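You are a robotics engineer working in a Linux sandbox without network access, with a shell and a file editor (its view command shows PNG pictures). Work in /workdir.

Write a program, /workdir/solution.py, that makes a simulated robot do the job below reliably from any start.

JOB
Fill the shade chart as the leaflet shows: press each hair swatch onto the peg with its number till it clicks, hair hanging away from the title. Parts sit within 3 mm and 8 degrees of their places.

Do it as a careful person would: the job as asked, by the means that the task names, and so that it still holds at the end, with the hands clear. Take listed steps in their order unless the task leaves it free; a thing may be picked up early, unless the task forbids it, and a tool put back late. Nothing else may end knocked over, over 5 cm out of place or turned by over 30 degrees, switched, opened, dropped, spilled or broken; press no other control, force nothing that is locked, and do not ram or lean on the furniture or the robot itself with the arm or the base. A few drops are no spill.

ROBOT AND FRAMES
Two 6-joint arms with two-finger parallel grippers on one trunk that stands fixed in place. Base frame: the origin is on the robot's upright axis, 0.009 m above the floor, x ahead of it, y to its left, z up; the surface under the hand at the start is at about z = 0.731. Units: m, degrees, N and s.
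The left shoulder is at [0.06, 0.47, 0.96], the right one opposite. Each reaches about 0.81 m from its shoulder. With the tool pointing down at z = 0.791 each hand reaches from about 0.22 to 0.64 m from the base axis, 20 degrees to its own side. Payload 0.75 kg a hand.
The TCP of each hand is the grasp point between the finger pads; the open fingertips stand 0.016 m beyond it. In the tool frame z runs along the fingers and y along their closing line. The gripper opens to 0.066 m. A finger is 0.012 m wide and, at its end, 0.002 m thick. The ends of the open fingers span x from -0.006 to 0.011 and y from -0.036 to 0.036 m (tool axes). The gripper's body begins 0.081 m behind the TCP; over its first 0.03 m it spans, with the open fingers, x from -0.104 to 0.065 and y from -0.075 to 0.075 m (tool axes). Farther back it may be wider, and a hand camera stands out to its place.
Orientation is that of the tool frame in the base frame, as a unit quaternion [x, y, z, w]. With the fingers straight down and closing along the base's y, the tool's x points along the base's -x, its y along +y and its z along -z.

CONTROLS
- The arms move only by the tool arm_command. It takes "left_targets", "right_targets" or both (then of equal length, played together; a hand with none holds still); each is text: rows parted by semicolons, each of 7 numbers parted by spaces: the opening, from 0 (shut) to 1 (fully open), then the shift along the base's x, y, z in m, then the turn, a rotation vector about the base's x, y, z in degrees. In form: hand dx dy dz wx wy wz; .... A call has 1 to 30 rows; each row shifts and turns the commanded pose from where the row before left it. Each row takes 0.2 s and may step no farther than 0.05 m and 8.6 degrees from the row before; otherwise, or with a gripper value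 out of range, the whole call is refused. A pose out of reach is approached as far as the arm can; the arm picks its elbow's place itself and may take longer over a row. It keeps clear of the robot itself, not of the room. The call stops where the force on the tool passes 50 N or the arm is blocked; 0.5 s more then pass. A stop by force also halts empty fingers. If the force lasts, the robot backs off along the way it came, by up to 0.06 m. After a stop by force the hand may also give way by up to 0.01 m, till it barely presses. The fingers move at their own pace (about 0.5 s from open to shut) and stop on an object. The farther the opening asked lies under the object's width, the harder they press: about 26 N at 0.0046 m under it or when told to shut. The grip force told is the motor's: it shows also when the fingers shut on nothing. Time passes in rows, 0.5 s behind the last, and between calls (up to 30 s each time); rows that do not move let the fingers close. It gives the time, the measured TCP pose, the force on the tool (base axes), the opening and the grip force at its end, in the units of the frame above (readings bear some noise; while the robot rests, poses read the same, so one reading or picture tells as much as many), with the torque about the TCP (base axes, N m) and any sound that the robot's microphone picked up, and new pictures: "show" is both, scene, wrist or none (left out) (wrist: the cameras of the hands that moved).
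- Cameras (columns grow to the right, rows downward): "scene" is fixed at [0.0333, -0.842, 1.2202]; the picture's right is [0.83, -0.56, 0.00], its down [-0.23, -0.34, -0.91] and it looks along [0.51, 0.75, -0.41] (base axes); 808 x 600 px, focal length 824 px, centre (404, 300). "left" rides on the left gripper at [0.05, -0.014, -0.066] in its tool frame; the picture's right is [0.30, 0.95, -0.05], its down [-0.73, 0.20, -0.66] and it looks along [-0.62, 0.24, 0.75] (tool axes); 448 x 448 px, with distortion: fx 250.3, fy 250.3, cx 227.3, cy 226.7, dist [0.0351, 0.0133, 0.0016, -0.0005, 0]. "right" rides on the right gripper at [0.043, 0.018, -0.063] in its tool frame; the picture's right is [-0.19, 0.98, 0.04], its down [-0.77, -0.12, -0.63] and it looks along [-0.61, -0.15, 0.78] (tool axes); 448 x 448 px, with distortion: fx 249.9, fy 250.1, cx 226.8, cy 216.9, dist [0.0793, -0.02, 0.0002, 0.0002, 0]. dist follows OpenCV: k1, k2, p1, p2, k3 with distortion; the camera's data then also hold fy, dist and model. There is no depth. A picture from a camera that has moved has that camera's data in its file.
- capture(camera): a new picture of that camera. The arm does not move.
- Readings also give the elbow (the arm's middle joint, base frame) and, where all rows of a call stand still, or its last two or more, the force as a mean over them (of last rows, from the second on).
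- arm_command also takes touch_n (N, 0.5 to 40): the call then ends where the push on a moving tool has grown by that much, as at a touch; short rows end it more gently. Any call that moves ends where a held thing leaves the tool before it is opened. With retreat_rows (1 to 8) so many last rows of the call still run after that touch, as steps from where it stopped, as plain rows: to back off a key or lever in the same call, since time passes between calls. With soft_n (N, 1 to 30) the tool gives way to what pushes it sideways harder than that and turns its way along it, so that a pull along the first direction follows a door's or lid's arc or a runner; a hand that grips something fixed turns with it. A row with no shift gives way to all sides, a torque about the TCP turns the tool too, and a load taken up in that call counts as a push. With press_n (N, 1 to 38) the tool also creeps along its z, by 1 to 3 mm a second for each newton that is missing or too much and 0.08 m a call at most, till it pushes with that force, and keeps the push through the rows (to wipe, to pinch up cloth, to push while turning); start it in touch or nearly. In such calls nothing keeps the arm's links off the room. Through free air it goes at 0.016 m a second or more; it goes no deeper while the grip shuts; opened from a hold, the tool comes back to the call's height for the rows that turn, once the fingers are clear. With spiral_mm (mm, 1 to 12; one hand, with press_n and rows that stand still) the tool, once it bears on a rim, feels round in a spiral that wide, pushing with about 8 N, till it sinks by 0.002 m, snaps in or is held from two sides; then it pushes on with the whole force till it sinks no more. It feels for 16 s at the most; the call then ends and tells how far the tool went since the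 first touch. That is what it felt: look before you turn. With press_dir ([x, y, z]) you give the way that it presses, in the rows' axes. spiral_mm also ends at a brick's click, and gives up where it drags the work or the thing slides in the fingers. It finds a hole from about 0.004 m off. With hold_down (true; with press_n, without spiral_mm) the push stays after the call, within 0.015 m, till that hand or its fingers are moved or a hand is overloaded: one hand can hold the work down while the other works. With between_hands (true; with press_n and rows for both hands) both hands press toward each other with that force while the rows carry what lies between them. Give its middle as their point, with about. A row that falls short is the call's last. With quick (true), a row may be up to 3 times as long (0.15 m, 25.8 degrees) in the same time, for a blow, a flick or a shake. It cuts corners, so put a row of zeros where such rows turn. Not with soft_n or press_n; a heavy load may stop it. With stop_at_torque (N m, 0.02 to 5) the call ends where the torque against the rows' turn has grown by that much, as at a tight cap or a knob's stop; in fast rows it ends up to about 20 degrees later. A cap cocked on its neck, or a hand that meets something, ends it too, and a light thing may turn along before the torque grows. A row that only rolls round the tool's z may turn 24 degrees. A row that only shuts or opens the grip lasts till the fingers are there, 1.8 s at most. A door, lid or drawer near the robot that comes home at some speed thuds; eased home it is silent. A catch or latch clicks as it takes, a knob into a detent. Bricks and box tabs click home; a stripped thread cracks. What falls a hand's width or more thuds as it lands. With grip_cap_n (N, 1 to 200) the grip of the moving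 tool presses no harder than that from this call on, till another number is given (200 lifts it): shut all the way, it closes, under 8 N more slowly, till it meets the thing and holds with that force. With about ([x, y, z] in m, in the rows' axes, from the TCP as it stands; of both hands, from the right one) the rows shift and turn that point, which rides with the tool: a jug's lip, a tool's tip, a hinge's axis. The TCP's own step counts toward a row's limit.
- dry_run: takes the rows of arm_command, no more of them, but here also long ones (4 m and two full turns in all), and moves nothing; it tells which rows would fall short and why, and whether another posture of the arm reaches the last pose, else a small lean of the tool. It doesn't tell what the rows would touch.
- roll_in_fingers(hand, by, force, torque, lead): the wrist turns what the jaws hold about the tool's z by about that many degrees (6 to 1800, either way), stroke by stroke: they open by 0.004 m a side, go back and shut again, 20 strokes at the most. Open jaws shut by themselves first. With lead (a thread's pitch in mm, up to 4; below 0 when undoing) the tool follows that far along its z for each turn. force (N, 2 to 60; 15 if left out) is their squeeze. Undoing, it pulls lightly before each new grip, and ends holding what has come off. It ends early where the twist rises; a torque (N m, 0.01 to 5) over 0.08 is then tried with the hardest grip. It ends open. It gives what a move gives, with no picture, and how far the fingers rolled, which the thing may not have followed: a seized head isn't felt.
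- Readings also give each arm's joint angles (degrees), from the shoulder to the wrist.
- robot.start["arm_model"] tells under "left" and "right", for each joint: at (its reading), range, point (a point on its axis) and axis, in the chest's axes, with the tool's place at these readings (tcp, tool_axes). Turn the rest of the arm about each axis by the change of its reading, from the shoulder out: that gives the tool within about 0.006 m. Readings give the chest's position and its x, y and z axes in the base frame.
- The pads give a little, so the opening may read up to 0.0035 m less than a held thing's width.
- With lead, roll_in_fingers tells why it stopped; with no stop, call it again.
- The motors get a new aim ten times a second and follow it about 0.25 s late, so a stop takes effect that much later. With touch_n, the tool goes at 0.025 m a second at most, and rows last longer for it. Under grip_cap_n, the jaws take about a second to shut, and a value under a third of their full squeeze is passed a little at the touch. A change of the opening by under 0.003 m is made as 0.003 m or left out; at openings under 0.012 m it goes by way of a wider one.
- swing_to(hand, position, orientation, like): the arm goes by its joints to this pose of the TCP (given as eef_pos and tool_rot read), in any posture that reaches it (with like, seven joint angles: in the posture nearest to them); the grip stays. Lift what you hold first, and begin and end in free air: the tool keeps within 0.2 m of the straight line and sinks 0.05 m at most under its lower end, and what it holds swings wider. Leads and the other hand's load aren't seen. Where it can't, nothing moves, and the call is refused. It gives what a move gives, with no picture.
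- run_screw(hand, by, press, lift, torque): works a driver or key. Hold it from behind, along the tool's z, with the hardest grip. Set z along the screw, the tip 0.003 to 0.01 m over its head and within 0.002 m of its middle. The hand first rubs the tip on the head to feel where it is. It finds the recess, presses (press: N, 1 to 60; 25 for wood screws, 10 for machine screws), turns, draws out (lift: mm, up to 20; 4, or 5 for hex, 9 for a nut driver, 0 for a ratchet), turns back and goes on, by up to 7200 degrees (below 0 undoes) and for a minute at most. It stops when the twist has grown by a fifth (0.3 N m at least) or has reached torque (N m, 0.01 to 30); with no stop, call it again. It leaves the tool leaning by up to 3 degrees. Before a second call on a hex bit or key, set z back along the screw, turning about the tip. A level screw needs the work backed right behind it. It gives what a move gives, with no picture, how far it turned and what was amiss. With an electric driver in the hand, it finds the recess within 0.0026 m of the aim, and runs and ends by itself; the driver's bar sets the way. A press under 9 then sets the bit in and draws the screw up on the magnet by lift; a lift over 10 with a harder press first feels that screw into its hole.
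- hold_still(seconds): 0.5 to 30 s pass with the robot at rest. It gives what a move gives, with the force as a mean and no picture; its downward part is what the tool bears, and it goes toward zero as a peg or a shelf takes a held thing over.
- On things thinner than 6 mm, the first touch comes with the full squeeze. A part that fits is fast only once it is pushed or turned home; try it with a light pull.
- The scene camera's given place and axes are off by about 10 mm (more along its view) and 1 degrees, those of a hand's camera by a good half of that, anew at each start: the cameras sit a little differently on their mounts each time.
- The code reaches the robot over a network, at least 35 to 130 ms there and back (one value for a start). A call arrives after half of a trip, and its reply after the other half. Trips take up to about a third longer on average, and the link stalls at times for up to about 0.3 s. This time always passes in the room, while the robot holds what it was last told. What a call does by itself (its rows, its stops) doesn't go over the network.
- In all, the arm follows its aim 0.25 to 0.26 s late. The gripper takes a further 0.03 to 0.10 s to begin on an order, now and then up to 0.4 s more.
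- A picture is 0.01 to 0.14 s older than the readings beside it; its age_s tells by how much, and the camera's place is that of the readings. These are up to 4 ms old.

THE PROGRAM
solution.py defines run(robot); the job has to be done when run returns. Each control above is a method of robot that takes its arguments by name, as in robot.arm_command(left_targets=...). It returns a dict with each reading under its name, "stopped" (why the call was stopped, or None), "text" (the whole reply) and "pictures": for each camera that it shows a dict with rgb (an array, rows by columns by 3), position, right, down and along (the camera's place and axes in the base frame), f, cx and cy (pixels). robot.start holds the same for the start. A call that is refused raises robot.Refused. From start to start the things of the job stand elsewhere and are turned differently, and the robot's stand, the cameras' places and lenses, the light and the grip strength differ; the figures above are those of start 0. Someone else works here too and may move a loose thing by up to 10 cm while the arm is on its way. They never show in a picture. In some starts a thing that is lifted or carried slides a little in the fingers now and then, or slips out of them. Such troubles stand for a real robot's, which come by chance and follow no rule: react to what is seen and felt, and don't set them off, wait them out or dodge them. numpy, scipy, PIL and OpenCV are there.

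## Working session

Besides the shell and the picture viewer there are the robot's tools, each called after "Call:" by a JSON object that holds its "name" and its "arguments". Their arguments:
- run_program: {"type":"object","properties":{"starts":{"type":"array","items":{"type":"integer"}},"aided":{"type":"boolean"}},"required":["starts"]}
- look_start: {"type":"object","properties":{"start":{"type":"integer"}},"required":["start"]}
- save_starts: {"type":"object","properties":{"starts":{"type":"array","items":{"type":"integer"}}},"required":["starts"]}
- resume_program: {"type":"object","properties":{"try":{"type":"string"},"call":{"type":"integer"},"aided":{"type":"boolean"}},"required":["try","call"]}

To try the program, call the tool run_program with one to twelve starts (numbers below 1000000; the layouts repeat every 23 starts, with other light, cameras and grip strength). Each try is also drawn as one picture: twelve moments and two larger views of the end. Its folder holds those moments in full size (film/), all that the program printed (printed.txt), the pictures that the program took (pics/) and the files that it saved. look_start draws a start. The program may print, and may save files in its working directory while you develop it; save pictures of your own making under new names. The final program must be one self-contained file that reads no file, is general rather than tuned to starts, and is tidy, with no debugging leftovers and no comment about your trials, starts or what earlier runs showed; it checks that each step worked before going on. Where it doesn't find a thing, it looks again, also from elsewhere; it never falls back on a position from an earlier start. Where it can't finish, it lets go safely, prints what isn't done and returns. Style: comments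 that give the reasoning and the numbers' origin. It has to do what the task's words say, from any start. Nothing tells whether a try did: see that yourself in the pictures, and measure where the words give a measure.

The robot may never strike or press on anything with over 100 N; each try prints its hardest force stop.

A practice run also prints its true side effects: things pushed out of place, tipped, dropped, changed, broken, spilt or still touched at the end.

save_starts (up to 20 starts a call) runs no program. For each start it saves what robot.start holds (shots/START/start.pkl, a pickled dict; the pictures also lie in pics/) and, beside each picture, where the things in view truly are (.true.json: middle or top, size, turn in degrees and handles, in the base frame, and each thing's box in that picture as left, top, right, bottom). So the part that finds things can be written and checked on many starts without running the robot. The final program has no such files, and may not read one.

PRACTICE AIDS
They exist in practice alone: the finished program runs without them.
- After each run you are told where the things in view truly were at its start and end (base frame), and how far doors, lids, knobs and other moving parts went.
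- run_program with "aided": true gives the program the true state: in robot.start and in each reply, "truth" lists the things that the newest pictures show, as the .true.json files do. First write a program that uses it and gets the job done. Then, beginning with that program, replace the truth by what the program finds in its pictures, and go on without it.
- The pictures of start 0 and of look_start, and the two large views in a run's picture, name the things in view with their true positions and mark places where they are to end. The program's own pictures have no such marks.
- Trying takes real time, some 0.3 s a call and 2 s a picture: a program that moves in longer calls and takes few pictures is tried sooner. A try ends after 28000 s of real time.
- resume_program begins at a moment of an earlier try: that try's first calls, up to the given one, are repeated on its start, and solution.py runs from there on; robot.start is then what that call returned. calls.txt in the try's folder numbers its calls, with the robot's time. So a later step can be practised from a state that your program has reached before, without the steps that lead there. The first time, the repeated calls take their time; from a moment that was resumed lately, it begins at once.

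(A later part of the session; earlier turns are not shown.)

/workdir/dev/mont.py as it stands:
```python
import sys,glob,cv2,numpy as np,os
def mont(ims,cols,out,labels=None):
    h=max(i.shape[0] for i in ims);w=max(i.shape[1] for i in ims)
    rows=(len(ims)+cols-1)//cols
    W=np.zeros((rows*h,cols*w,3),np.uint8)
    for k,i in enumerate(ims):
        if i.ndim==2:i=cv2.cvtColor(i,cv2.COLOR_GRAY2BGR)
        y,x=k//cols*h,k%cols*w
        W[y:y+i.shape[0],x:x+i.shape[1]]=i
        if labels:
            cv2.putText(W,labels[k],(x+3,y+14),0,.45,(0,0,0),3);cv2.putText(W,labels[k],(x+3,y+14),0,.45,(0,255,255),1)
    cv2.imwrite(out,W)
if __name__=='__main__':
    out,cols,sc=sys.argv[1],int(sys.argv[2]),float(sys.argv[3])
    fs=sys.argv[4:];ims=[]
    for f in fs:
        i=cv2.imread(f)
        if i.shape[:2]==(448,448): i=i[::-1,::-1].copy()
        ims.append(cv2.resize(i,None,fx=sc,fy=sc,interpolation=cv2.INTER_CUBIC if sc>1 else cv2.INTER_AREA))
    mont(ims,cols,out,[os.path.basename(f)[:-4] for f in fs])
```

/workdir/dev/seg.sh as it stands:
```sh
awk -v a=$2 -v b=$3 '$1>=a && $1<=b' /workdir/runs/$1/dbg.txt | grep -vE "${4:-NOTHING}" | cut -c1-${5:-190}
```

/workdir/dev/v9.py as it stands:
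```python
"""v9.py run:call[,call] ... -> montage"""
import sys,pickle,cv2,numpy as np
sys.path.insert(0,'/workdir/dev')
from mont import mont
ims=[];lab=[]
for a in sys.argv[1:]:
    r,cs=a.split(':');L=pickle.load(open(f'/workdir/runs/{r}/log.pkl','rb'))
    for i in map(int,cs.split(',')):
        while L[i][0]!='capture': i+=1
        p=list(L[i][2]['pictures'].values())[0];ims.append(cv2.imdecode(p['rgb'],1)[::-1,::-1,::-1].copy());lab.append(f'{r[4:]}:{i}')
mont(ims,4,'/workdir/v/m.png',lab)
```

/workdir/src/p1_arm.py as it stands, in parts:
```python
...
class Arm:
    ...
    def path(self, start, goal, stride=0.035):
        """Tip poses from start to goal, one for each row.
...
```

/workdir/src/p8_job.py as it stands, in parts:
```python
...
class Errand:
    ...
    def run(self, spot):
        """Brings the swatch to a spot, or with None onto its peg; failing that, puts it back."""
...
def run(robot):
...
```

Call:
{"name": "run_program", "arguments": {"starts": [92,93,94,95,96,97,98,99,100,101,102,103]}}

```text
start 92: the program ran to its end; ended at 1086 s after 552 calls; force stops 0; side effects: none; picture: runs/032_start92/film.png
truly, at the start (base frame, m): hair swatch middle [0.73, -0.325, 0.739], turned -100.0 degrees; hair swatch middle [0.631, -0.328, 0.739], turned -94.0 degrees; hair swatch middle [0.654, 0.241, 0.739], turned 123.0 degrees; hair swatch middle [0.557, 0.213, 0.739], turned 71.0 degrees; hair swatch middle [0.611, 0.136, 0.739], turned 58.0 degrees; hair swatch middle [0.355, -0.357, 0.739], turned -75.0 degrees; hair swatch middle [0.526, 0.117, 0.739], turned -72.0 degrees; hair swatch middle [0.431, 0.134, 0.739], turned -65.0 degrees; hair swatch middle [0.53, -0.284, 0.739], turned -68.0 degrees; hair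 swatch middle [0.31, -0.207, 0.739], turned -114.0 degrees; hair swatch middle [0.465, -0.429, 0.739], turned -101.0 degrees; hair swatch middle [0.344, 0.141, 0.739], turned 117.0 degrees; shade chart middle [0.532, -0.084, 0.742], turned -90.0 degrees
truly, at the end (base frame, m): hair swatch middle [0.567, 0.028, 0.754], turned -91.0 degrees; hair swatch middle [0.566, -0.042, 0.754], turned -90.0 degrees; hair swatch middle [0.565, -0.112, 0.754], turned -91.0 degrees; hair swatch middle [0.564, -0.183, 0.754], turned -91.0 degrees; hair swatch middle [0.494, 0.03, 0.754], turned -91.0 degrees; hair swatch middle [0.493, -0.041, 0.754], turned -91.0 degrees; hair swatch middle [0.492, -0.111, 0.754], turned -91.0 degrees; hair swatch middle [0.491, -0.181, 0.754], turned -91.0 degrees; hair swatch middle [0.421, 0.031, 0.754], turned -91.0 degrees; hair swatch middle [0.42, -0.039, 0.754], turned -91.0 degrees; hair swatch middle [0.419, -0.11, 0.754], turned -91.0 degrees; hair swatch middle [0.417, -0.18, 0.754], turned -90.0 degrees
12 of 12 swatches have clicked onto their pegs.

start 93: the program ran to its end; ended at 835 s after 449 calls; force stops 0; side effects: none; picture: runs/032_start93/film.png
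truly, at the start (base frame, m): hair swatch middle [0.507, 0.39, 0.748], turned -61.0 degrees; hair swatch middle [0.547, -0.194, 0.748], turned 97.0 degrees; hair swatch middle [0.654, 0.352, 0.748], turned -93.0 degrees; hair swatch middle [0.436, -0.226, 0.748], turned -125.0 degrees; hair swatch middle [0.536, -0.304, 0.748], turned 78.0 degrees; hair swatch middle [0.403, 0.29, 0.748], turned 108.0 degrees; hair swatch middle [0.719, -0.259, 0.748], turned 103.0 degrees; hair swatch middle [0.336, -0.23, 0.748], turned 80.0 degrees; hair swatch middle [0.522, 0.265, 0.748], turned -89.0 degrees; hair swatch middle [0.626, 0.267, 0.748], turned 84.0 degrees; hair swatch middle [0.396, 0.346, 0.748], turned -67.0 degrees; hair swatch middle [0.628, -0.238, 0.748], turned -125.0 degrees; shade chart middle [0.537, 0.049, 0.751], turned -89.0 degrees
truly, at the end (base frame, m): hair swatch middle [0.583, 0.183, 0.765], turned -88.0 degrees; hair swatch middle [0.586, 0.104, 0.765], turned -88.0 degrees; hair swatch middle [0.588, 0.025, 0.765], turned -89.0 degrees; hair swatch middle [0.59, -0.055, 0.765], turned -88.0 degrees; hair swatch middle [0.501, 0.181, 0.765], turned -88.0 degrees; hair swatch middle [0.503, 0.101, 0.765], turned -88.0 degrees; hair swatch middle [0.506, 0.022, 0.765], turned -88.0 degrees; hair swatch middle [0.508, -0.057, 0.765], turned -88.0 degrees; hair swatch middle [0.418, 0.178, 0.765], turned -88.0 degrees; hair swatch middle [0.421, 0.099, 0.765], turned -88.0 degrees; hair swatch middle [0.423, 0.02, 0.765], turned -88.0 degrees; hair swatch middle [0.426, -0.06, 0.765], turned -88.0 degrees
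12 of 12 swatches have clicked onto their pegs.

start 94: the program ran to its end; ended at 1060 s after 566 calls; force stops 0; side effects: none; picture: runs/032_start94/film.png
truly, at the start (base frame, m): hair swatch middle [0.404, -0.219, 0.741], turned -146.0 degrees; hair swatch middle [0.632, 0.22, 0.741], turned -106.0 degrees; hair swatch middle [0.486, -0.328, 0.741], turned 110.0 degrees; hair swatch middle [0.642, 0.352, 0.741], turned 85.0 degrees; hair swatch middle [0.518, -0.258, 0.741], turned 90.0 degrees; hair swatch middle [0.324, 0.158, 0.741], turned 100.0 degrees; hair swatch middle [0.342, 0.235, 0.741], turned 119.0 degrees; hair swatch middle [0.692, -0.282, 0.741], turned -113.0 degrees; hair swatch middle [0.606, -0.223, 0.741], turned -59.0 degrees; hair swatch middle [0.301, -0.258, 0.741], turned 105.0 degrees; hair swatch middle [0.54, 0.239, 0.741], turned 90.0 degrees; hair swatch middle [0.539, 0.386, 0.741], turned 96.0 degrees; shade chart middle [0.524, 0.014, 0.744], turned -91.0 degrees
truly, at the end (base frame, m): hair swatch middle [0.58, 0.142, 0.758], turned -90.0 degrees; hair swatch middle [0.578, 0.064, 0.758], turned -91.0 degrees; hair swatch middle [0.576, -0.015, 0.758], turned -91.0 degrees; hair swatch middle [0.574, -0.094, 0.758], turned -91.0 degrees; hair swatch middle [0.498, 0.144, 0.758], turned -91.0 degrees; hair swatch middle [0.496, 0.065, 0.758], turned -91.0 degrees; hair swatch middle [0.492, -0.092, 0.758], turned -91.0 degrees; hair swatch middle [0.415, 0.146, 0.758], turned -91.0 degrees; hair swatch middle [0.414, 0.067, 0.758], turned -91.0 degrees; hair swatch middle [0.412, -0.012, 0.758], turned -91.0 degrees
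12 of 12 swatches have clicked onto their pegs.

start 95: the program ran to its end; ended at 997 s after 536 calls; force stops 0; side effects: none; picture: runs/032_start95/film.png
truly, at the start (base frame, m): hair swatch middle [0.502, -0.308, 0.745], turned -129.0 degrees; hair swatch middle [0.491, -0.219, 0.745], turned 81.0 degrees; hair swatch middle [0.635, 0.173, 0.745], turned -107.0 degrees; hair swatch middle [0.526, -0.365, 0.745], turned -83.0 degrees; hair swatch middle [0.653, 0.301, 0.745], turned -61.0 degrees; hair swatch middle [0.406, -0.201, 0.745], turned -130.0 degrees; hair swatch middle [0.455, 0.222, 0.745], turned -84.0 degrees; hair swatch middle [0.552, 0.227, 0.745], turned 73.0 degrees; hair swatch middle [0.631, -0.301, 0.745], turned -108.0 degrees; hair swatch middle [0.566, 0.328, 0.745], turned -129.0 degrees; hair swatch middle [0.361, 0.193, 0.745], turned -49.0 degrees; hair swatch middle [0.38, -0.348, 0.745], turned -102.0 degrees; shade chart middle [0.529, -0.021, 0.748], turned -99.0 degrees
truly, at the end (base frame, m): hair swatch middle [0.588, 0.084, 0.76], turned -100.0 degrees; hair swatch middle [0.576, 0.016, 0.76], turned -101.0 degrees; hair swatch middle [0.518, 0.097, 0.76], turned -100.0 degrees; hair swatch middle [0.506, 0.029, 0.76], turned -100.0 degrees; hair swatch middle [0.493, -0.039, 0.76], turned -100.0 degrees; hair swatch middle [0.481, -0.107, 0.76], turned -100.0 degrees; hair swatch middle [0.447, 0.109, 0.76], turned -100.0 degrees; hair swatch middle [0.435, 0.041, 0.76], turned -100.0 degrees; hair swatch middle [0.423, -0.027, 0.76], turned -98.0 degrees; hair swatch middle [0.411, -0.094, 0.76], turned -101.0 degrees
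12 of 12 swatches have clicked onto their pegs.

start 96: the program ran to its end; ended at 1019 s after 522 calls; force stops 0; side effects: none; picture: runs/032_start96/film.png
truly, at the start (base frame, m): hair swatch middle [0.592, -0.237, 0.74], turned 65.0 degrees; hair swatch middle [0.6, -0.323, 0.74], turned 68.0 degrees; hair swatch middle [0.433, 0.226, 0.74], turned 94.0 degrees; hair swatch middle [0.324, -0.204, 0.74], turned -107.0 degrees; hair swatch middle [0.403, -0.335, 0.74], turned -61.0 degrees; hair swatch middle [0.512, -0.253, 0.74], turned 113.0 degrees; hair swatch middle [0.404, 0.279, 0.74], turned 73.0 degrees; hair swatch middle [0.519, 0.313, 0.74], turned -73.0 degrees; hair swatch middle [0.647, 0.266, 0.74], turned -47.0 degrees; hair swatch middle [0.694, 0.184, 0.74], turned -81.0 degrees; hair swatch middle [0.561, 0.233, 0.74], turned -108.0 degrees; hair swatch middle [0.412, -0.254, 0.74], turned 69.0 degrees; shade chart middle [0.509, -0.01, 0.743], turned -92.0 degrees; chart leaflet middle [0.783, -0.143, 0.866], turned -94.0 degrees
truly, at the end (base frame, m): hair swatch middle [0.558, 0.102, 0.755], turned -92.0 degrees; hair swatch middle [0.555, 0.033, 0.755], turned -92.0 degrees; hair swatch middle [0.553, -0.035, 0.755], turned -92.0 degrees; hair swatch middle [0.551, -0.104, 0.755], turned -91.0 degrees; hair swatch middle [0.486, 0.104, 0.755], turned -92.0 degrees; hair swatch middle [0.484, 0.036, 0.755], turned -92.0 degrees; hair swatch middle [0.482, -0.033, 0.755], turned -91.0 degrees; hair swatch middle [0.48, -0.102, 0.755], turned -92.0 degrees; hair swatch middle [0.415, 0.107, 0.755], turned -92.0 degrees; hair swatch middle [0.412, 0.038, 0.755], turned -92.0 degrees; hair swatch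 middle [0.41, -0.031, 0.755], turned -92.0 degrees; hair swatch middle [0.408, -0.1, 0.755], turned -92.0 degrees
12 of 12 swatches have clicked onto their pegs.

start 97: the program ran to its end; ended at 1031 s after 564 calls; force stops 0; side effects: none; picture: runs/032_start97/film.png
truly, at the start (base frame, m): hair swatch middle [0.348, 0.087, 0.746], turned 103.0 degrees; hair swatch middle [0.664, 0.313, 0.746], turned -86.0 degrees; hair swatch middle [0.406, -0.184, 0.746], turned 96.0 degrees; hair swatch middle [0.511, -0.238, 0.746], turned -80.0 degrees; hair swatch middle [0.708, 0.259, 0.746], turned 101.0 degrees; hair swatch middle [0.523, 0.303, 0.746], turned -67.0 degrees; hair swatch middle [0.511, 0.218, 0.746], turned -93.0 degrees; hair swatch middle [0.603, -0.317, 0.746], turned -102.0 degrees; hair swatch middle [0.628, -0.218, 0.746], turned -93.0 degrees; hair swatch middle [0.427, -0.298, 0.746], turned -104.0 degrees; hair swatch middle [0.353, -0.245, 0.746], turned 60.0 degrees; hair swatch middle [0.303, 0.307, 0.746], turned -97.0 degrees; shade chart middle [0.537, 0.025, 0.749], turned -87.0 degrees
truly, at the end (base frame, m): hair swatch middle [0.576, 0.143, 0.762], turned -86.0 degrees; hair swatch middle [0.579, 0.073, 0.762], turned -87.0 degrees; hair swatch middle [0.583, 0.003, 0.762], turned -87.0 degrees; hair swatch middle [0.586, -0.067, 0.762], turned -87.0 degrees; hair swatch middle [0.503, 0.14, 0.762], turned -87.0 degrees; hair swatch middle [0.506, 0.07, 0.762], turned -87.0 degrees; hair swatch middle [0.51, -0.001, 0.762], turned -87.0 degrees; hair swatch middle [0.513, -0.071, 0.762], turned -87.0 degrees; hair swatch middle [0.43, 0.136, 0.762], turned -87.0 degrees; hair swatch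 middle [0.434, 0.066, 0.762], turned -87.0 degrees; hair swatch middle [0.437, -0.004, 0.762], turned -86.0 degrees; hair swatch middle [0.44, -0.074, 0.762], turned -88.0 degrees
12 of 12 swatches have clicked onto their pegs.

start 98: the program ran to its end; ended at 789 s after 418 calls; force stops 0; side effects: none; picture: runs/032_start98/film.png
truly, at the start (base frame, m): hair swatch middle [0.532, -0.349, 0.741], turned 79.0 degrees; hair swatch middle [0.55, 0.308, 0.741], turned -115.0 degrees; hair swatch middle [0.549, -0.196, 0.741], turned -78.0 degrees; hair swatch middle [0.445, -0.219, 0.741], turned -145.0 degrees; hair swatch middle [0.361, -0.287, 0.741], turned 61.0 degrees; hair swatch middle [0.625, 0.258, 0.741], turned -111.0 degrees; hair swatch middle [0.496, 0.373, 0.741], turned -79.0 degrees; hair swatch middle [0.695, -0.202, 0.741], turned -144.0 degrees; hair swatch middle [0.428, 0.241, 0.741], turned -74.0 degrees; hair swatch middle [0.426, 0.304, 0.741], turned -69.0 degrees; hair swatch middle [0.538, 0.247, 0.741], turned -80.0 degrees; hair swatch middle [0.644, -0.283, 0.741], turned -118.0 degrees; shade chart middle [0.545, 0.015, 0.744], turned -87.0 degrees
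truly, at the end (base frame, m): hair swatch middle [0.588, 0.141, 0.758], turned -88.0 degrees; hair swatch middle [0.591, 0.065, 0.758], turned -88.0 degrees; hair swatch middle [0.593, -0.011, 0.758], turned -88.0 degrees; hair swatch middle [0.509, 0.139, 0.758], turned -87.0 degrees; hair swatch middle [0.511, 0.062, 0.758], turned -87.0 degrees; hair swatch middle [0.514, -0.014, 0.758], turned -88.0 degrees; hair swatch middle [0.516, -0.09, 0.758], turned -88.0 degrees; hair swatch middle [0.429, 0.136, 0.758], turned -88.0 degrees; hair swatch middle [0.432, 0.06, 0.758], turned -88.0 degrees; hair swatch middle [0.434, -0.017, 0.758], turned -88.0 degrees; hair swatch middle [0.437, -0.093, 0.758], turned -87.0 degrees
12 of 12 swatches have clicked onto their pegs.

start 99: the program ran to its end; ended at 821 s after 453 calls; force stops 0; side effects: none; picture: runs/032_start99/film.png
truly, at the start (base frame, m): hair swatch middle [0.526, -0.194, 0.748], turned -90.0 degrees; hair swatch middle [0.53, 0.252, 0.748], turned 87.0 degrees; hair swatch middle [0.382, -0.19, 0.748], turned 90.0 degrees; hair swatch middle [0.348, 0.253, 0.748], turned -102.0 degrees; hair swatch middle [0.634, 0.243, 0.748], turned -116.0 degrees; hair swatch middle [0.59, -0.299, 0.748], turned -125.0 degrees; hair swatch middle [0.639, 0.334, 0.748], turned 107.0 degrees; hair swatch middle [0.321, -0.243, 0.748], turned 90.0 degrees; hair swatch middle [0.541, 0.329, 0.748], turned -108.0 degrees; hair swatch middle [0.444, 0.267, 0.748], turned -72.0 degrees; hair swatch middle [0.489, -0.288, 0.748], turned 106.0 degrees; hair swatch middle [0.654, -0.219, 0.748], turned 51.0 degrees; shade chart middle [0.518, 0.017, 0.751], turned -95.0 degrees
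truly, at the end (base frame, m): hair swatch middle [0.576, 0.135, 0.765], turned -95.0 degrees; hair swatch middle [0.569, 0.06, 0.765], turned -95.0 degrees; hair swatch middle [0.562, -0.014, 0.765], turned -96.0 degrees; hair swatch middle [0.555, -0.089, 0.765], turned -95.0 degrees; hair swatch middle [0.499, 0.143, 0.765], turned -96.0 degrees; hair swatch middle [0.492, 0.068, 0.765], turned -95.0 degrees; hair swatch middle [0.478, -0.082, 0.765], turned -95.0 degrees; hair swatch middle [0.421, 0.15, 0.765], turned -95.0 degrees; hair swatch middle [0.414, 0.075, 0.765], turned -95.0 degrees; hair swatch middle [0.407, 0.0, 0.765], turned -95.0 degrees; hair swatch middle [0.4, -0.074, 0.765], turned -96.0 degrees
12 of 12 swatches have clicked onto their pegs.

start 100: the program ran to its end; ended at 1120 s after 569 calls; force stops 0; side effects: none; picture: runs/032_start100/film.png
truly, at the start (base frame, m): hair swatch middle [0.473, 0.206, 0.745], turned -69.0 degrees; hair swatch middle [0.682, 0.286, 0.745], turned 104.0 degrees; hair swatch middle [0.596, -0.364, 0.745], turned -128.0 degrees; hair swatch middle [0.311, -0.163, 0.745], turned -97.0 degrees; hair swatch middle [0.648, 0.22, 0.745], turned -122.0 degrees; hair swatch middle [0.334, -0.296, 0.745], turned -93.0 degrees; hair swatch middle [0.561, 0.304, 0.745], turned 63.0 degrees; hair swatch middle [0.506, -0.252, 0.745], turned 81.0 degrees; hair swatch middle [0.468, -0.316, 0.745], turned 87.0 degrees; hair swatch middle [0.558, 0.187, 0.745], turned -94.0 degrees; hair swatch middle [0.591, -0.286, 0.745], turned 88.0 degrees; hair swatch middle [0.354, 0.202, 0.745], turned 89.0 degrees; shade chart middle [0.541, -0.023, 0.748], turned -96.0 degrees
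truly, at the end (base frame, m): hair swatch middle [0.603, 0.094, 0.762], turned -96.0 degrees; hair swatch middle [0.595, 0.019, 0.762], turned -96.0 degrees; hair swatch middle [0.587, -0.056, 0.762], turned -96.0 degrees; hair swatch middle [0.579, -0.132, 0.762], turned -95.0 degrees; hair swatch middle [0.525, 0.103, 0.762], turned -96.0 degrees; hair swatch middle [0.517, 0.027, 0.762], turned -96.0 degrees; hair swatch middle [0.509, -0.048, 0.762], turned -96.0 degrees; hair swatch middle [0.501, -0.123, 0.762], turned -97.0 degrees; hair swatch middle [0.447, 0.111, 0.762], turned -96.0 degrees; hair swatch middle [0.439, 0.036, 0.762], turned -96.0 degrees; hair swatch middle [0.431, -0.039, 0.762], turned -96.0 degrees; hair swatch middle [0.423, -0.115, 0.762], turned -96.0 degrees
12 of 12 swatches have clicked onto their pegs.

start 101: the program ran to its end; ended at 909 s after 468 calls; force stops 0; side effects: none; picture: runs/032_start101/film.png
truly, at the start (base frame, m): hair swatch middle [0.395, 0.249, 0.749], turned 90.0 degrees; hair swatch middle [0.642, 0.349, 0.749], turned 102.0 degrees; hair swatch middle [0.402, -0.284, 0.749], turned -119.0 degrees; hair swatch middle [0.496, 0.259, 0.749], turned -65.0 degrees; hair swatch middle [0.334, -0.168, 0.749], turned -111.0 degrees; hair swatch middle [0.527, 0.32, 0.749], turned -79.0 degrees; hair swatch middle [0.341, -0.249, 0.749], turned 124.0 degrees; hair swatch middle [0.633, -0.306, 0.749], turned -65.0 degrees; hair swatch middle [0.527, -0.226, 0.749], turned -88.0 degrees; hair swatch middle [0.386, 0.386, 0.749], turned -113.0 degrees; hair swatch middle [0.665, -0.234, 0.749], turned 93.0 degrees; hair swatch middle [0.606, 0.256, 0.749], turned -108.0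 degrees; shade chart middle [0.527, 0.031, 0.752], turned -89.0 degrees
truly, at the end (base frame, m): hair swatch middle [0.573, 0.152, 0.765], turned -88.0 degrees; hair swatch middle [0.574, 0.079, 0.765], turned -89.0 degrees; hair swatch middle [0.576, 0.006, 0.765], turned -89.0 degrees; hair swatch middle [0.577, -0.067, 0.765], turned -89.0 degrees; hair swatch middle [0.497, 0.15, 0.765], turned -89.0 degrees; hair swatch middle [0.498, 0.078, 0.765], turned -89.0 degrees; hair swatch middle [0.5, 0.005, 0.765], turned -89.0 degrees; hair swatch middle [0.501, -0.069, 0.765], turned -88.0 degrees; hair swatch middle [0.421, 0.149, 0.765], turned -89.0 degrees; hair swatch middle [0.422, 0.076, 0.765], turned -89.0 degrees; hair swatch middle [0.424, 0.003, 0.765], turned -89.0 degrees; hair swatch middle [0.425, -0.069, 0.765], turned -89.0 degrees
12 of 12 swatches have clicked onto their pegs.

start 102: the program ran to its end; ended at 832 s after 432 calls; force stops 0; side effects: none; picture: runs/032_start102/film.png
truly, at the start (base frame, m): hair swatch middle [0.694, 0.32, 0.746], turned -66.0 degrees; hair swatch middle [0.547, 0.269, 0.746], turned -111.0 degrees; hair swatch middle [0.333, 0.278, 0.746], turned 87.0 degrees; hair swatch middle [0.41, -0.216, 0.746], turned -121.0 degrees; hair swatch middle [0.505, -0.23, 0.746], turned 78.0 degrees; hair swatch middle [0.427, -0.3, 0.746], turned 88.0 degrees; hair swatch middle [0.646, 0.23, 0.746], turned 103.0 degrees; hair swatch middle [0.608, -0.293, 0.746], turned -109.0 degrees; hair swatch middle [0.62, -0.217, 0.746], turned -120.0 degrees; hair swatch middle [0.455, 0.246, 0.746], turned -79.0 degrees; hair swatch middle [0.302, -0.209, 0.746], turned -109.0 degrees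; hair swatch middle [0.506, 0.361, 0.746], turned -116.0 degrees; shade chart middle [0.52, 0.019, 0.749], turned -91.0 degrees
truly, at the end (base frame, m): hair swatch middle [0.57, 0.143, 0.763], turned -92.0 degrees; hair swatch middle [0.568, 0.067, 0.763], turned -92.0 degrees; hair swatch middle [0.566, -0.009, 0.763], turned -92.0 degrees; hair swatch middle [0.491, 0.146, 0.763], turned -91.0 degrees; hair swatch middle [0.489, 0.07, 0.763], turned -92.0 degrees; hair swatch middle [0.487, -0.007, 0.763], turned -92.0 degrees; hair swatch middle [0.412, 0.148, 0.763], turned -92.0 degrees; hair swatch middle [0.41, 0.072, 0.763], turned -91.0 degrees; hair swatch middle [0.407, -0.004, 0.763], turned -91.0 degrees; hair swatch middle [0.405, -0.08, 0.763], turned -93.0 degrees
12 of 12 swatches have clicked onto their pegs.

start 103: the program ran to its end; ended at 1237 s after 680 calls; force stops 0; side effects: none; picture: runs/032_start103/film.png
truly, at the start (base frame, m): hair swatch middle [0.55, -0.148, 0.745], turned 113.0 degrees; hair swatch middle [0.735, -0.23, 0.745], turned -100.0 degrees; hair swatch middle [0.657, -0.146, 0.745], turned -95.0 degrees; hair swatch middle [0.508, 0.255, 0.745], turned -77.0 degrees; hair swatch middle [0.382, -0.231, 0.745], turned 115.0 degrees; hair swatch middle [0.465, -0.204, 0.745], turned -101.0 degrees; hair swatch middle [0.498, 0.416, 0.745], turned 77.0 degrees; hair swatch middle [0.629, 0.397, 0.745], turned 125.0 degrees; hair swatch middle [0.545, -0.259, 0.745], turned -53.0 degrees; hair swatch middle [0.32, 0.175, 0.745], turned 123.0 degrees; hair swatch middle [0.6, 0.295, 0.745], turned 71.0 degrees; hair swatch middle [0.34, 0.337, 0.745], turned -73.0 degrees; shade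 chart middle [0.539, 0.059, 0.749], turned -84.0 degrees
truly, at the end (base frame, m): hair swatch middle [0.575, 0.186, 0.762], turned -85.0 degrees; hair swatch middle [0.582, 0.111, 0.762], turned -84.0 degrees; hair swatch middle [0.588, 0.036, 0.762], turned -85.0 degrees; hair swatch middle [0.595, -0.04, 0.762], turned -85.0 degrees; hair swatch middle [0.496, 0.179, 0.762], turned -85.0 degrees; hair swatch middle [0.503, 0.104, 0.762], turned -85.0 degrees; hair swatch middle [0.51, 0.028, 0.762], turned -85.0 degrees; hair swatch middle [0.418, 0.172, 0.762], turned -85.0 degrees; hair swatch middle [0.425, 0.097, 0.762], turned -85.0 degrees; hair swatch middle [0.431, 0.021, 0.762], turned -85.0 degrees; hair swatch middle [0.438, -0.054, 0.762], turned -85.0 degrees
12 of 12 swatches have clicked onto their pegs.
```

```bash
cd /workdir && for d in runs/032_*; do echo "== $d  presses8: $(grep -c 'pressed 8' $d/dbg.txt) topped24: $(grep -c 'topped 24' $d/dbg.txt) 34: $(grep -c 'topped 34' $d/dbg.txt) 42: $(grep -c 'topped 42' $d/dbg.txt) snaps: $(grep -c snap $d/dbg.txt) slides: $(grep -c SLIDE $d/dbg.txt)"; grep 'SETBACK\|STOP\|thud' $d/dbg.txt | cut -c1-170; grep review $d/dbg.txt | tail -1; done; ls runs/032_start94 runs/032_start94/pics | head -20; ls runs/032_start94/pics | tail -5; df -h /workdir | tail -1
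```

```text
== runs/032_start100  presses8: 13 topped24: 10 34: 3 42: 0 snaps: 12 slides: 2
72 155s SETBACK 3 the fingers did not close on it
76 164s SETBACK 3 the swatch is not where it was
282 547s SETBACK 4 the chart is not where it was
568 1117s review [95.8 89.6 87.2 92.1 95.4 97.6 88.4 87.7 90.4  0.   0.  84.6]
== runs/032_start101  presses8: 12 topped24: 4 34: 1 42: 0 snaps: 12 slides: 2
467 905s review [98.5 90.9 96.8 90.2 97.9 93.4  0.  95.1 95.4 94.   0.   0. ]
== runs/032_start102  presses8: 14 topped24: 0 34: 0 42: 0 snaps: 12 slides: 2
431 828s review [96.6 93.2 96.2 91.4 94.1 97.   0.  89.  97.  94.   0.   0. ]
== runs/032_start103  presses8: 12 topped24: 9 34: 1 42: 0 snaps: 12 slides: 4
467 860s STOP stopped in row 11 (right hand): the held thing left the tool; the commanded pose is now the measured one
467 860s SETBACK slide stopped in row 11 (right hand): the held thing left the tool; the commanded pose is now the measured one
492 904s STOP stopped in row 9 (right hand): the held thing left the tool; the commanded pose is now the measured one
492 904s SETBACK slide stopped in row 9 (right hand): the held thing left the tool; the commanded pose is now the measured one
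524 957s SETBACK 8 the swatch is not where it was
679 1233s review [98.8 88.5 95.3 90.5 93.1 83.9  0.  95.1 92.4 94.2  0.   0. ]
== runs/032_start92  presses8: 12 topped24: 0 34: 0 42: 0 snaps: 12 slides: 2
253 501s SETBACK 4 the swatch is not where it was
388 774s STOP stopped in row 15 (right hand): the held thing left the tool; the commanded pose is now the measured one
388 774s SETBACK slide stopped in row 15 (right hand): the held thing left the tool; the commanded pose is now the measured one
452 885s SETBACK 10 seen closely, the swatch bears another number
477 944s SETBACK 10 the peg is out of reach with the swatch held this way
551 1083s review [85.7 82.9 90.4 88.4 75.9 98.6 88.1 93.1  0.   0.  76.7 87.3]
== runs/032_start93  presses8: 14 topped24: 0 34: 0 42: 0 snaps: 12 slides: 2
448 832s review [96.1 79.7 81.9 86.7 75.3 80.9  0.  95.2 87.7 86.9 89.3  0. ]
== runs/032_start94  presses8: 13 topped24: 9 34: 2 42: 0 snaps: 12 slides: 2
565 1057s review [99.2 83.9 93.5 93.3 83.7 85.7  0.  95.2 96.2 91.8 90.1 94.8]
== runs/032_start95  presses8: 13 topped24: 2 34: 0 42: 0 snaps: 12 slides: 3
389 738s STOP stopped in row 10 (right hand): the held thing left the tool; the commanded pose is now the measured one
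389 738s SETBACK slide stopped in row 10 (right hand): the held thing left the tool; the commanded pose is now the measured one
535 993s review [95.3 94.  80.4 92.2 92.4  0.  85.3 91.2 91.9  0.  93.3 96.2]
== runs/032_start96  presses8: 13 topped24: 10 34: 3 42: 0 snaps: 12 slides: 2
521 1015s review [94.5 80.  88.8 94.6 79.  86.5  0.  91.6 90.   0.   0.  98.5]
== runs/032_start97  presses8: 15 topped24: 12 34: 2 42: 0 snaps: 12 slides: 2
563 1028s review [97.4 93.3 97.6 92.1 94.9 94.5  0.  95.8 97.7  0.   0.  93. ]
== runs/032_start98  presses8: 12 topped24: 0 34: 0 42: 0 snaps: 12 slides: 2
417 785s review [94.4 83.4 98.8 98.8 83.5 94.7 97.1 97.  97.   0.   0.  95. ]
== runs/032_start99  presses8: 14 topped24: 0 34: 0 42: 0 snaps: 12 slides: 2
452 817s review [96.5 88.8 97.2 95.3 96.9 91.   0.  95.8 91.2  0.   0.   0. ]
runs/032_start94:
cal.pkl
calls.txt
dbg.txt
film
film.png
log.pkl
pics
printed.txt
solution.py

runs/032_start94/pics:
000_left.json
000_left.png
000_right.json
000_right.png
000_scene.json
000_scene.png
004_left.json
004_left.png
613_right.png
616_left.json
616_left.png
619_right.json
619_right.png
/dev/vda        252G  6.4G   75G   8% /
```

View /workdir/runs/032_start95/film.png

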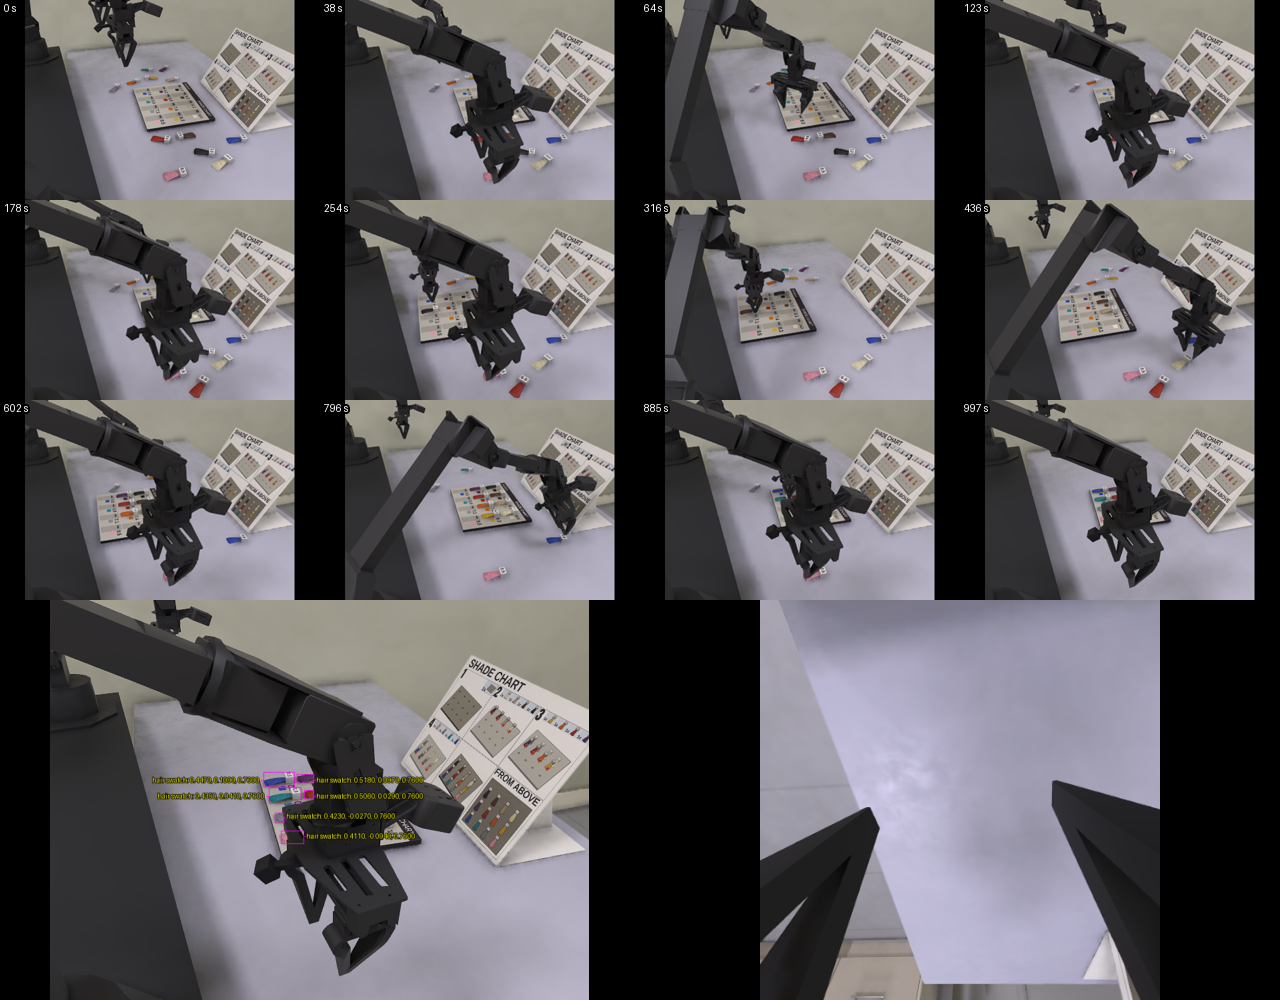

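```bash
cd /workdir && cat > dev/last.py <<'E'
"""last.py N run... -> montage of the last N hand pictures of each run"""
import sys,glob,cv2
sys.path.insert(0,'/workdir/dev')
from mont import mont
ims=[];lab=[]
for r in sys.argv[2:]:
    for f in sorted(glob.glob(f'/workdir/runs/{r}/pics/*[tt].png'),key=lambda f:int(f.split('/')[-1].split('_')[0]))[-int(sys.argv[1]):]:
        ims.append(cv2.imread(f)[::-1,::-1].copy());lab.append(r[4:]+' '+f.split('/')[-1][:-4])
mont(ims,4,'/workdir/v/m.png',lab)
E
python3 dev/last.py 2 032_start94 032_start95 032_start98 032_start99 032_start102 032_start103; bash dev/seg.sh 032_start92 440 500 'settle|approach' | cut -c1-150; bash dev/seg.sh 032_start100 60 80 'settle' | cut -c1-150;  bash dev/seg.sh 032_start100 270 292 'settle' | cut -c1-150
```

```text
441 868s    in_hand 0.826 [-0.1 -0.1  0.   0.   0.3 -0.1]
441 868s    chart [-0.3  0.1  0.7  0.1 -0.   0. ]
445 875s     ['heard: snap']
445 875s    pressed 8 [-0.1 -0.2  2.2 -0.2 -0.7 -0.1]
447 877s    grip 34.9 35
449 880s    grip 66 66
450 880s    chart [-0.1 -0.8  0.5 -0.   0.1  0.1]
450 880s    seated 0.819 [ 0.3 -0.   1.1 -0.1 -0.1 -0.4]
450 880s PLAN 10 R(0,0) <489 -433 732 -10d> None
452 885s    inspect 1.22 [ 0.3  0.5  0.   0.   0.  -0.9]
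452 885s SETBACK 10 seen closely, the swatch bears another number
462 914s    chart [-16.8  -5.8  10.1   0.3   1.5   0.7]
462 914s PLAN 10 R(180,-5) <490 -433 732 -10d> None
464 921s    inspect 1.71 [ 0.9  0.   0.   0.   0.  -0.7]
467 927s    grip 0 21.9
470 931s    in_hand 0.971 [ 0.2 -0.4  0.5  0.   0.6 -0.1]
470 931s    chart [16.7  6.2  0.4 -0.  -0.  -0.7]
470 931s    setback the peg is out of reach with the swatch held this way
476 942s    grip 34.9 35
477 944s SETBACK 10 the peg is out of reach with the swatch held this way
481 952s    chart [-0.7  0.   0.1 -0.   0.  -0. ]
481 952s PLAN 10 R(90,0) <492 -433 732 -11d> <480 -440 732 -30d>
483 956s    inspect 1.62 [-1.2 -0.3  0.   0.   0.   0.6]
487 964s    grip 0 16
492 971s    grip 29 29.1
493 973s PLAN 10 R(0,0) <482 -441 732 -30d> None
495 978s    inspect 1.26 [-1.   1.6  0.   0.   0.  -0.3]
498 984s    grip 0 22.1
63 131s PLAN 3 R(0,0) <341 -165 738 -7d> <410 -360 738 30d>
66 144s    inspect 1.8 [-0.   0.1  0.   0.   0.  -0.2]
67 147s      approach [2.4 1.2 0.2]
68 149s      approach [ 0.8 -0.1 -0.3]
69 150s    grip 0 0
71 153s    grip 13 13
72 155s SETBACK 3 the fingers did not close on it
74 156s    chart [-1.8  0.3  0.5 -0.1  0.3  0. ]
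74 156s PLAN 3 R(180,5) <341 -165 738 -7d> <410 -360 738 120d>
76 164s SETBACK 3 the swatch is not where it was
80 179s    chart [1.3 0.2 1.  0.2 0.2 0.1]
80 179s PLAN 3 R(0,-10) <266 -170 738 -5d> <375 -360 738 30d>
270 526s    in_hand 0.877 [-0.3 -0.1  0.1 -0.   0.1  0. ]
270 526s    chart [ 0.3 -0.3 -0.   0.1  0.   0. ]
271 528s      approach [ 0.2 -0.2  1.4]
272 531s    pressed 8 [ 4.2 -3.3  7.6 -0.4 -0.7 -0.2]
275 534s    in_hand 0.86 [ 0.8  0.2 -0.3 -0.1  2.3  0. ]
275 534s    setback the chart is not where it was
278 541s      approach [ 1.9 -1.8  5.6]
279 543s      approach [-0.4 -0.5  0.3]
281 545s    grip 36.8 36.7
282 547s SETBACK 4 the chart is not where it was
286 552s    chart [-1.3  1.6  4.3 -0.6  1.  -0.2]
286 552s PLAN 4 L(10,25) <670 212 738 -31d> <610 237 738 -31d>
288 556s    inspect 1.68 [0.3 0.  0.  0.  0.  0.4]
289 559s      approach [ 3.9 -1.7  3.9]
290 561s      approach [ 0.2 -1.3 -1.3]
291 562s      approach [ 0.6 -0.5  1.9]
```

View /workdir/v/m.png

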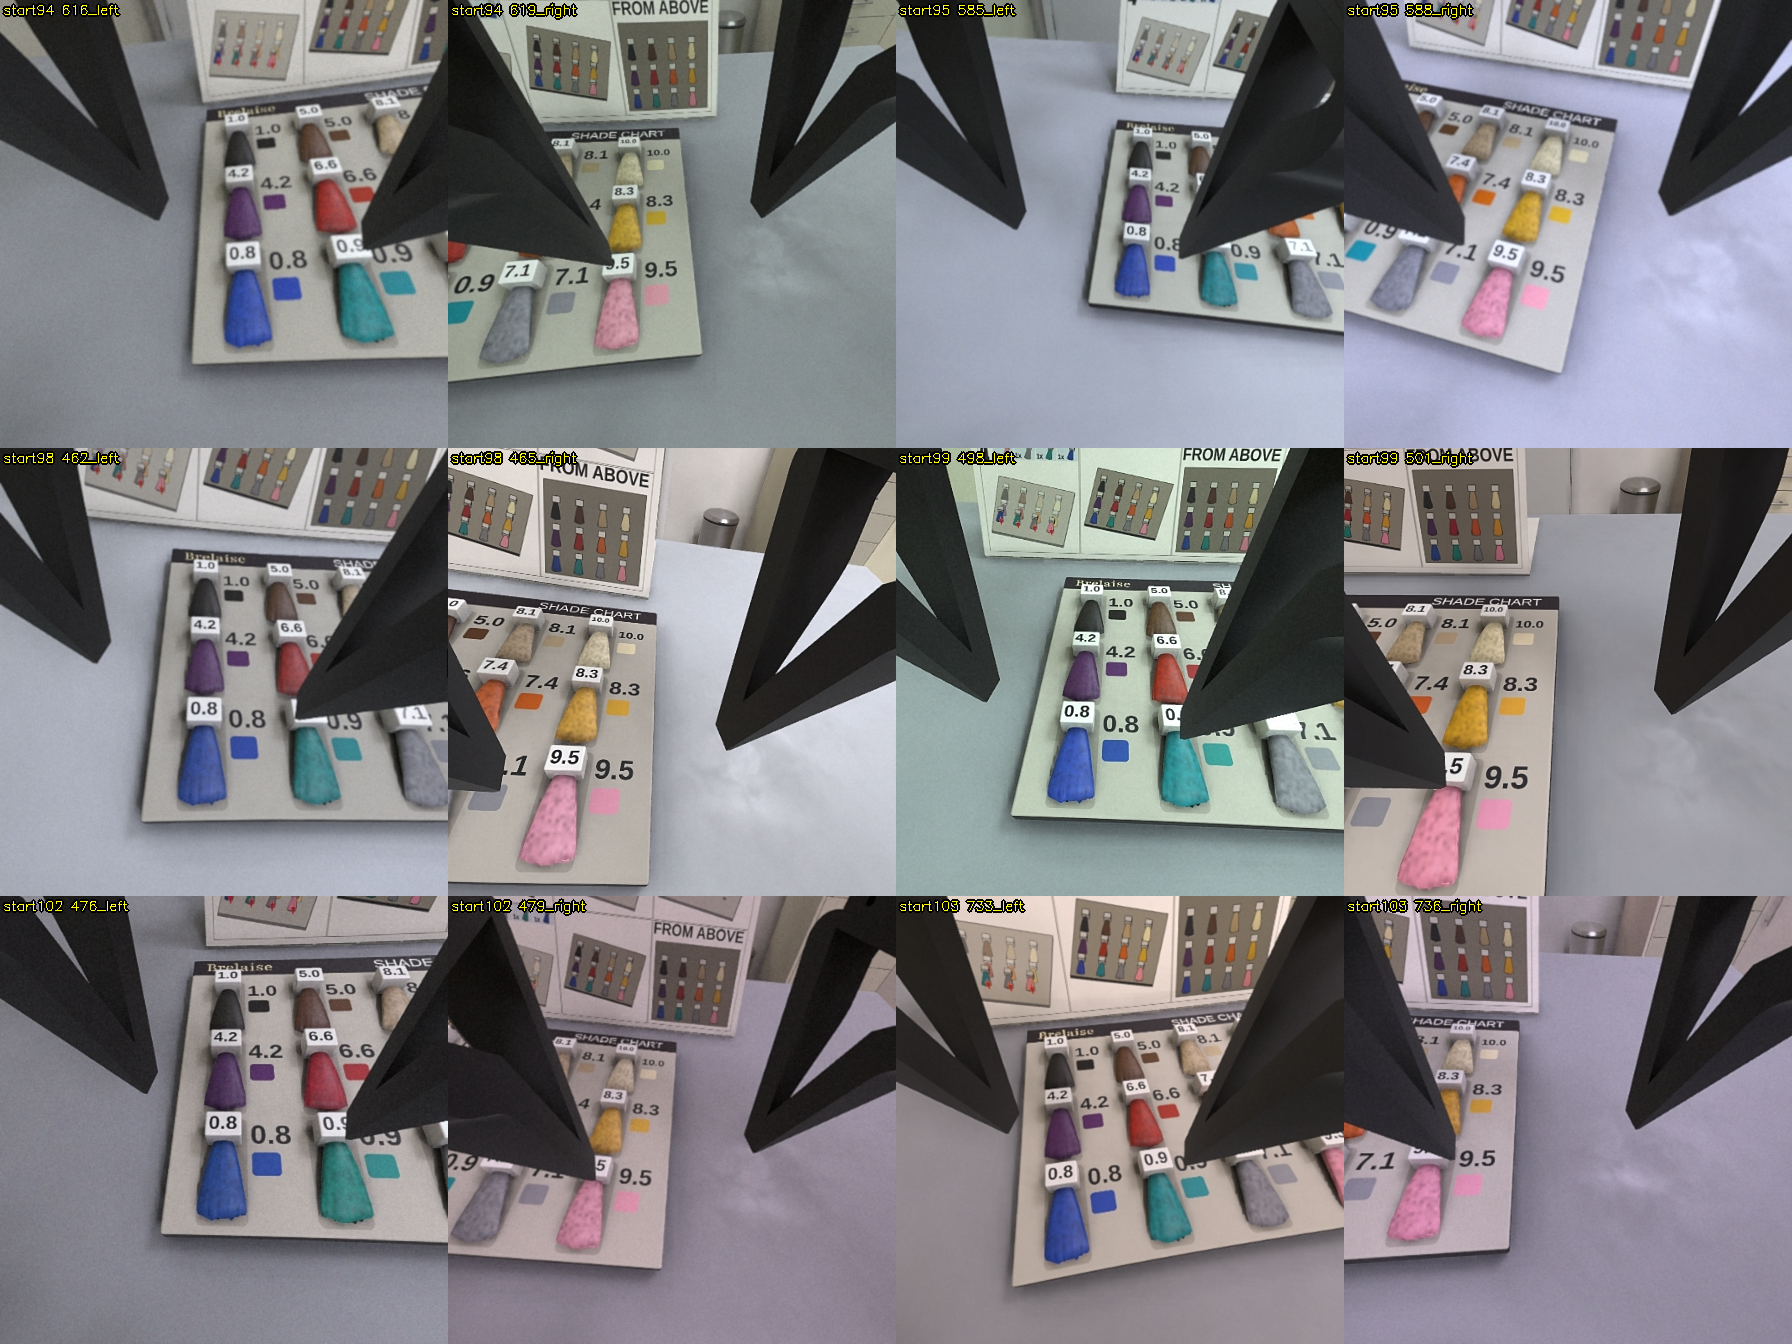

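```bash
cd /workdir && python3 dev/v9.py 032_start92:452,462,495,253 032_start100:270,275,286 032_start103:524; bash dev/seg.sh 032_start100 245 272 'settle' | cut -c1-150; bash dev/seg.sh 032_start103 450 530 'settle|approach' | cut -c1-150; bash dev/seg.sh 032_start92 250 260 'settle|approach' | cut -c1-150
```

```text
245 479s      approach [-1.4  0.3  0.3]
246 483s     ['heard: snap']
246 483s    topped 24 [ 1.  -0.4 -0. ]
248 486s    grip 66 65.9
249 486s    chart [-0.3 -0.1  0.8  0.1  0.   0. ]
249 486s    seated 0.986 [ 0.2 -0.   0.2 -0.3 -0.   1. ]
252 493s    chart [ 0.2 -0.1  0.3  0.   0.2  0. ]
255 500s    chart [-0.1  0.   0.1 -0.1  0.1 -0. ]
255 500s review [93.8 92.3 83.2 95.3]
255 500s PLAN 4 L(0,25) <670 212 738 -32d> None
258 508s    inspect 1.73 [0.1 0.4 0.  0.  0.  0.1]
259 511s      approach [ 6.1 -2.1  8. ]
260 513s      approach [-4.9 -1.1 -3. ]
261 514s      approach [1.8 2.7 0.4]
263 517s      approach [-0.5 -1.6 -0.4]
265 520s    grip 0 23.8
268 524s    in_hand 0.895 [-0.1 -0.2  0.9 -0.   0.3 -0. ]
268 524s    chart [-0.4 -0.   0.1  0.1  0.  -0. ]
269 526s      approach [ 1.2 -1.7 -0.3]
270 526s    in_hand 0.877 [-0.3 -0.1  0.1 -0.   0.1  0. ]
270 526s    chart [ 0.3 -0.3 -0.   0.1  0.   0. ]
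271 528s      approach [ 0.2 -0.2  1.4]
272 531s    pressed 8 [ 4.2 -3.3  7.6 -0.4 -0.7 -0.2]
452 829s SLIDE L(0,10,DRAW-69) R(0,10,DRAW-69)
454 837s    chart [ 0.9 -0.3  0.1  0.1  0.  -0.1]
457 841s    grip 0 12.2
459 845s    chart [ 0.2  1.  -0.2 -0.   0.  -0.1]
465 853s    grip 0 12.2
466 857s    slid [ 0.3 -0.7  0.1  0.2  0.1 -0. ] 0.0122 [-6.1, 7.0, 6.7]
466 857s    slid [-0.2 -0.2 -2.1  0.2 -0.   0.1] 0.0122 [-5.6, -7.7, 5.2]
467 860s STOP stopped in row 11 (right hand): the held thing left the tool; the commanded pose is now the measured one
467 860s SETBACK slide stopped in row 11 (right hand): the held thing left the tool; the commanded pose is now the measured one
469 863s    grip 25.2 25
470 864s    grip 13 13
475 872s    chart [28.8 -6.7  0.1 -0.  -0.  -0.4]
475 872s SLIDE L(0,10,DRAW-69) R(0,10,DRAW-69)
478 880s    chart [-0.6  0.   0.   0.1  0.   0. ]
482 886s    grip 0 12.2
484 890s    chart [ 1.1 -1.3 -0.1  0.   0.1  0.1]
490 898s    grip 0 12.2
491 901s    slid [ 1.1  0.2 -1.   0.2 -0.1 -0.1] 0.0122 [-5.6, 3.4, 2.4]
491 901s    slid [ 0.9  0.5 -0.2 -0.1 -0.1 -0.1] 0.0122 [-0.9, -0.5, 0.8]
492 904s STOP stopped in row 9 (right hand): the held thing left the tool; the commanded pose is now the measured one
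492 904s SETBACK slide stopped in row 9 (right hand): the held thing left the tool; the commanded pose is now the measured one
494 906s    grip 25.2 25
495 908s    grip 13 13
500 916s    chart [19.5 -1.6 -0.1 -0.2  0.  -0.9]
500 916s SLIDE L(0,10,DRAW-69) R(0,10,DRAW-69)
503 924s    chart [-0.6  0.3 -0.1  0.2  0.1  0.1]
507 930s    grip 0 12.2
509 933s    chart [ 0.3  0.7 -0.2  0.1  0.  -0.1]
513 939s    grip 0 12.2
514 942s    slid [ 1.1 -4.  -0.8  0.2 -0.1  0.4] 0.0122 [-4.3, 3.2, 5.1]
514 942s    slid [ 2.6 -3.8  0.   0.5  0.7  0.4] 0.0122 [-6.6, -8.8, 1.7]
516 944s    grip 25.2 25
517 945s    grip 25.2 24.8
522 954s    chart [-2.7 -3.6  0.2  0.   0.  -0.8]
522 954s PLAN 8 R(0,0) <558 -245 737 37d> <305 -0 737 0d>
524 957s SETBACK 8 the swatch is not where it was
528 967s    chart [-1.6 -0.6  3.3  0.8  0.6  0.1]
528 967s PLAN 8 R(0,10) <623 -239 737 25d> <305 -0 737 0d>
530 970s    inspect 1.75 [ 0.3 -0.1  0.   0.   0.  -0. ]
250 493s    chart [ 1.  -0.9 -0.3 -0.1  0.   0.3]
250 493s review [89.6 93.8 88.1 93. ]
250 493s PLAN 4 L(180,15) <593 149 732 148d> None
253 501s SETBACK 4 the swatch is not where it was
```

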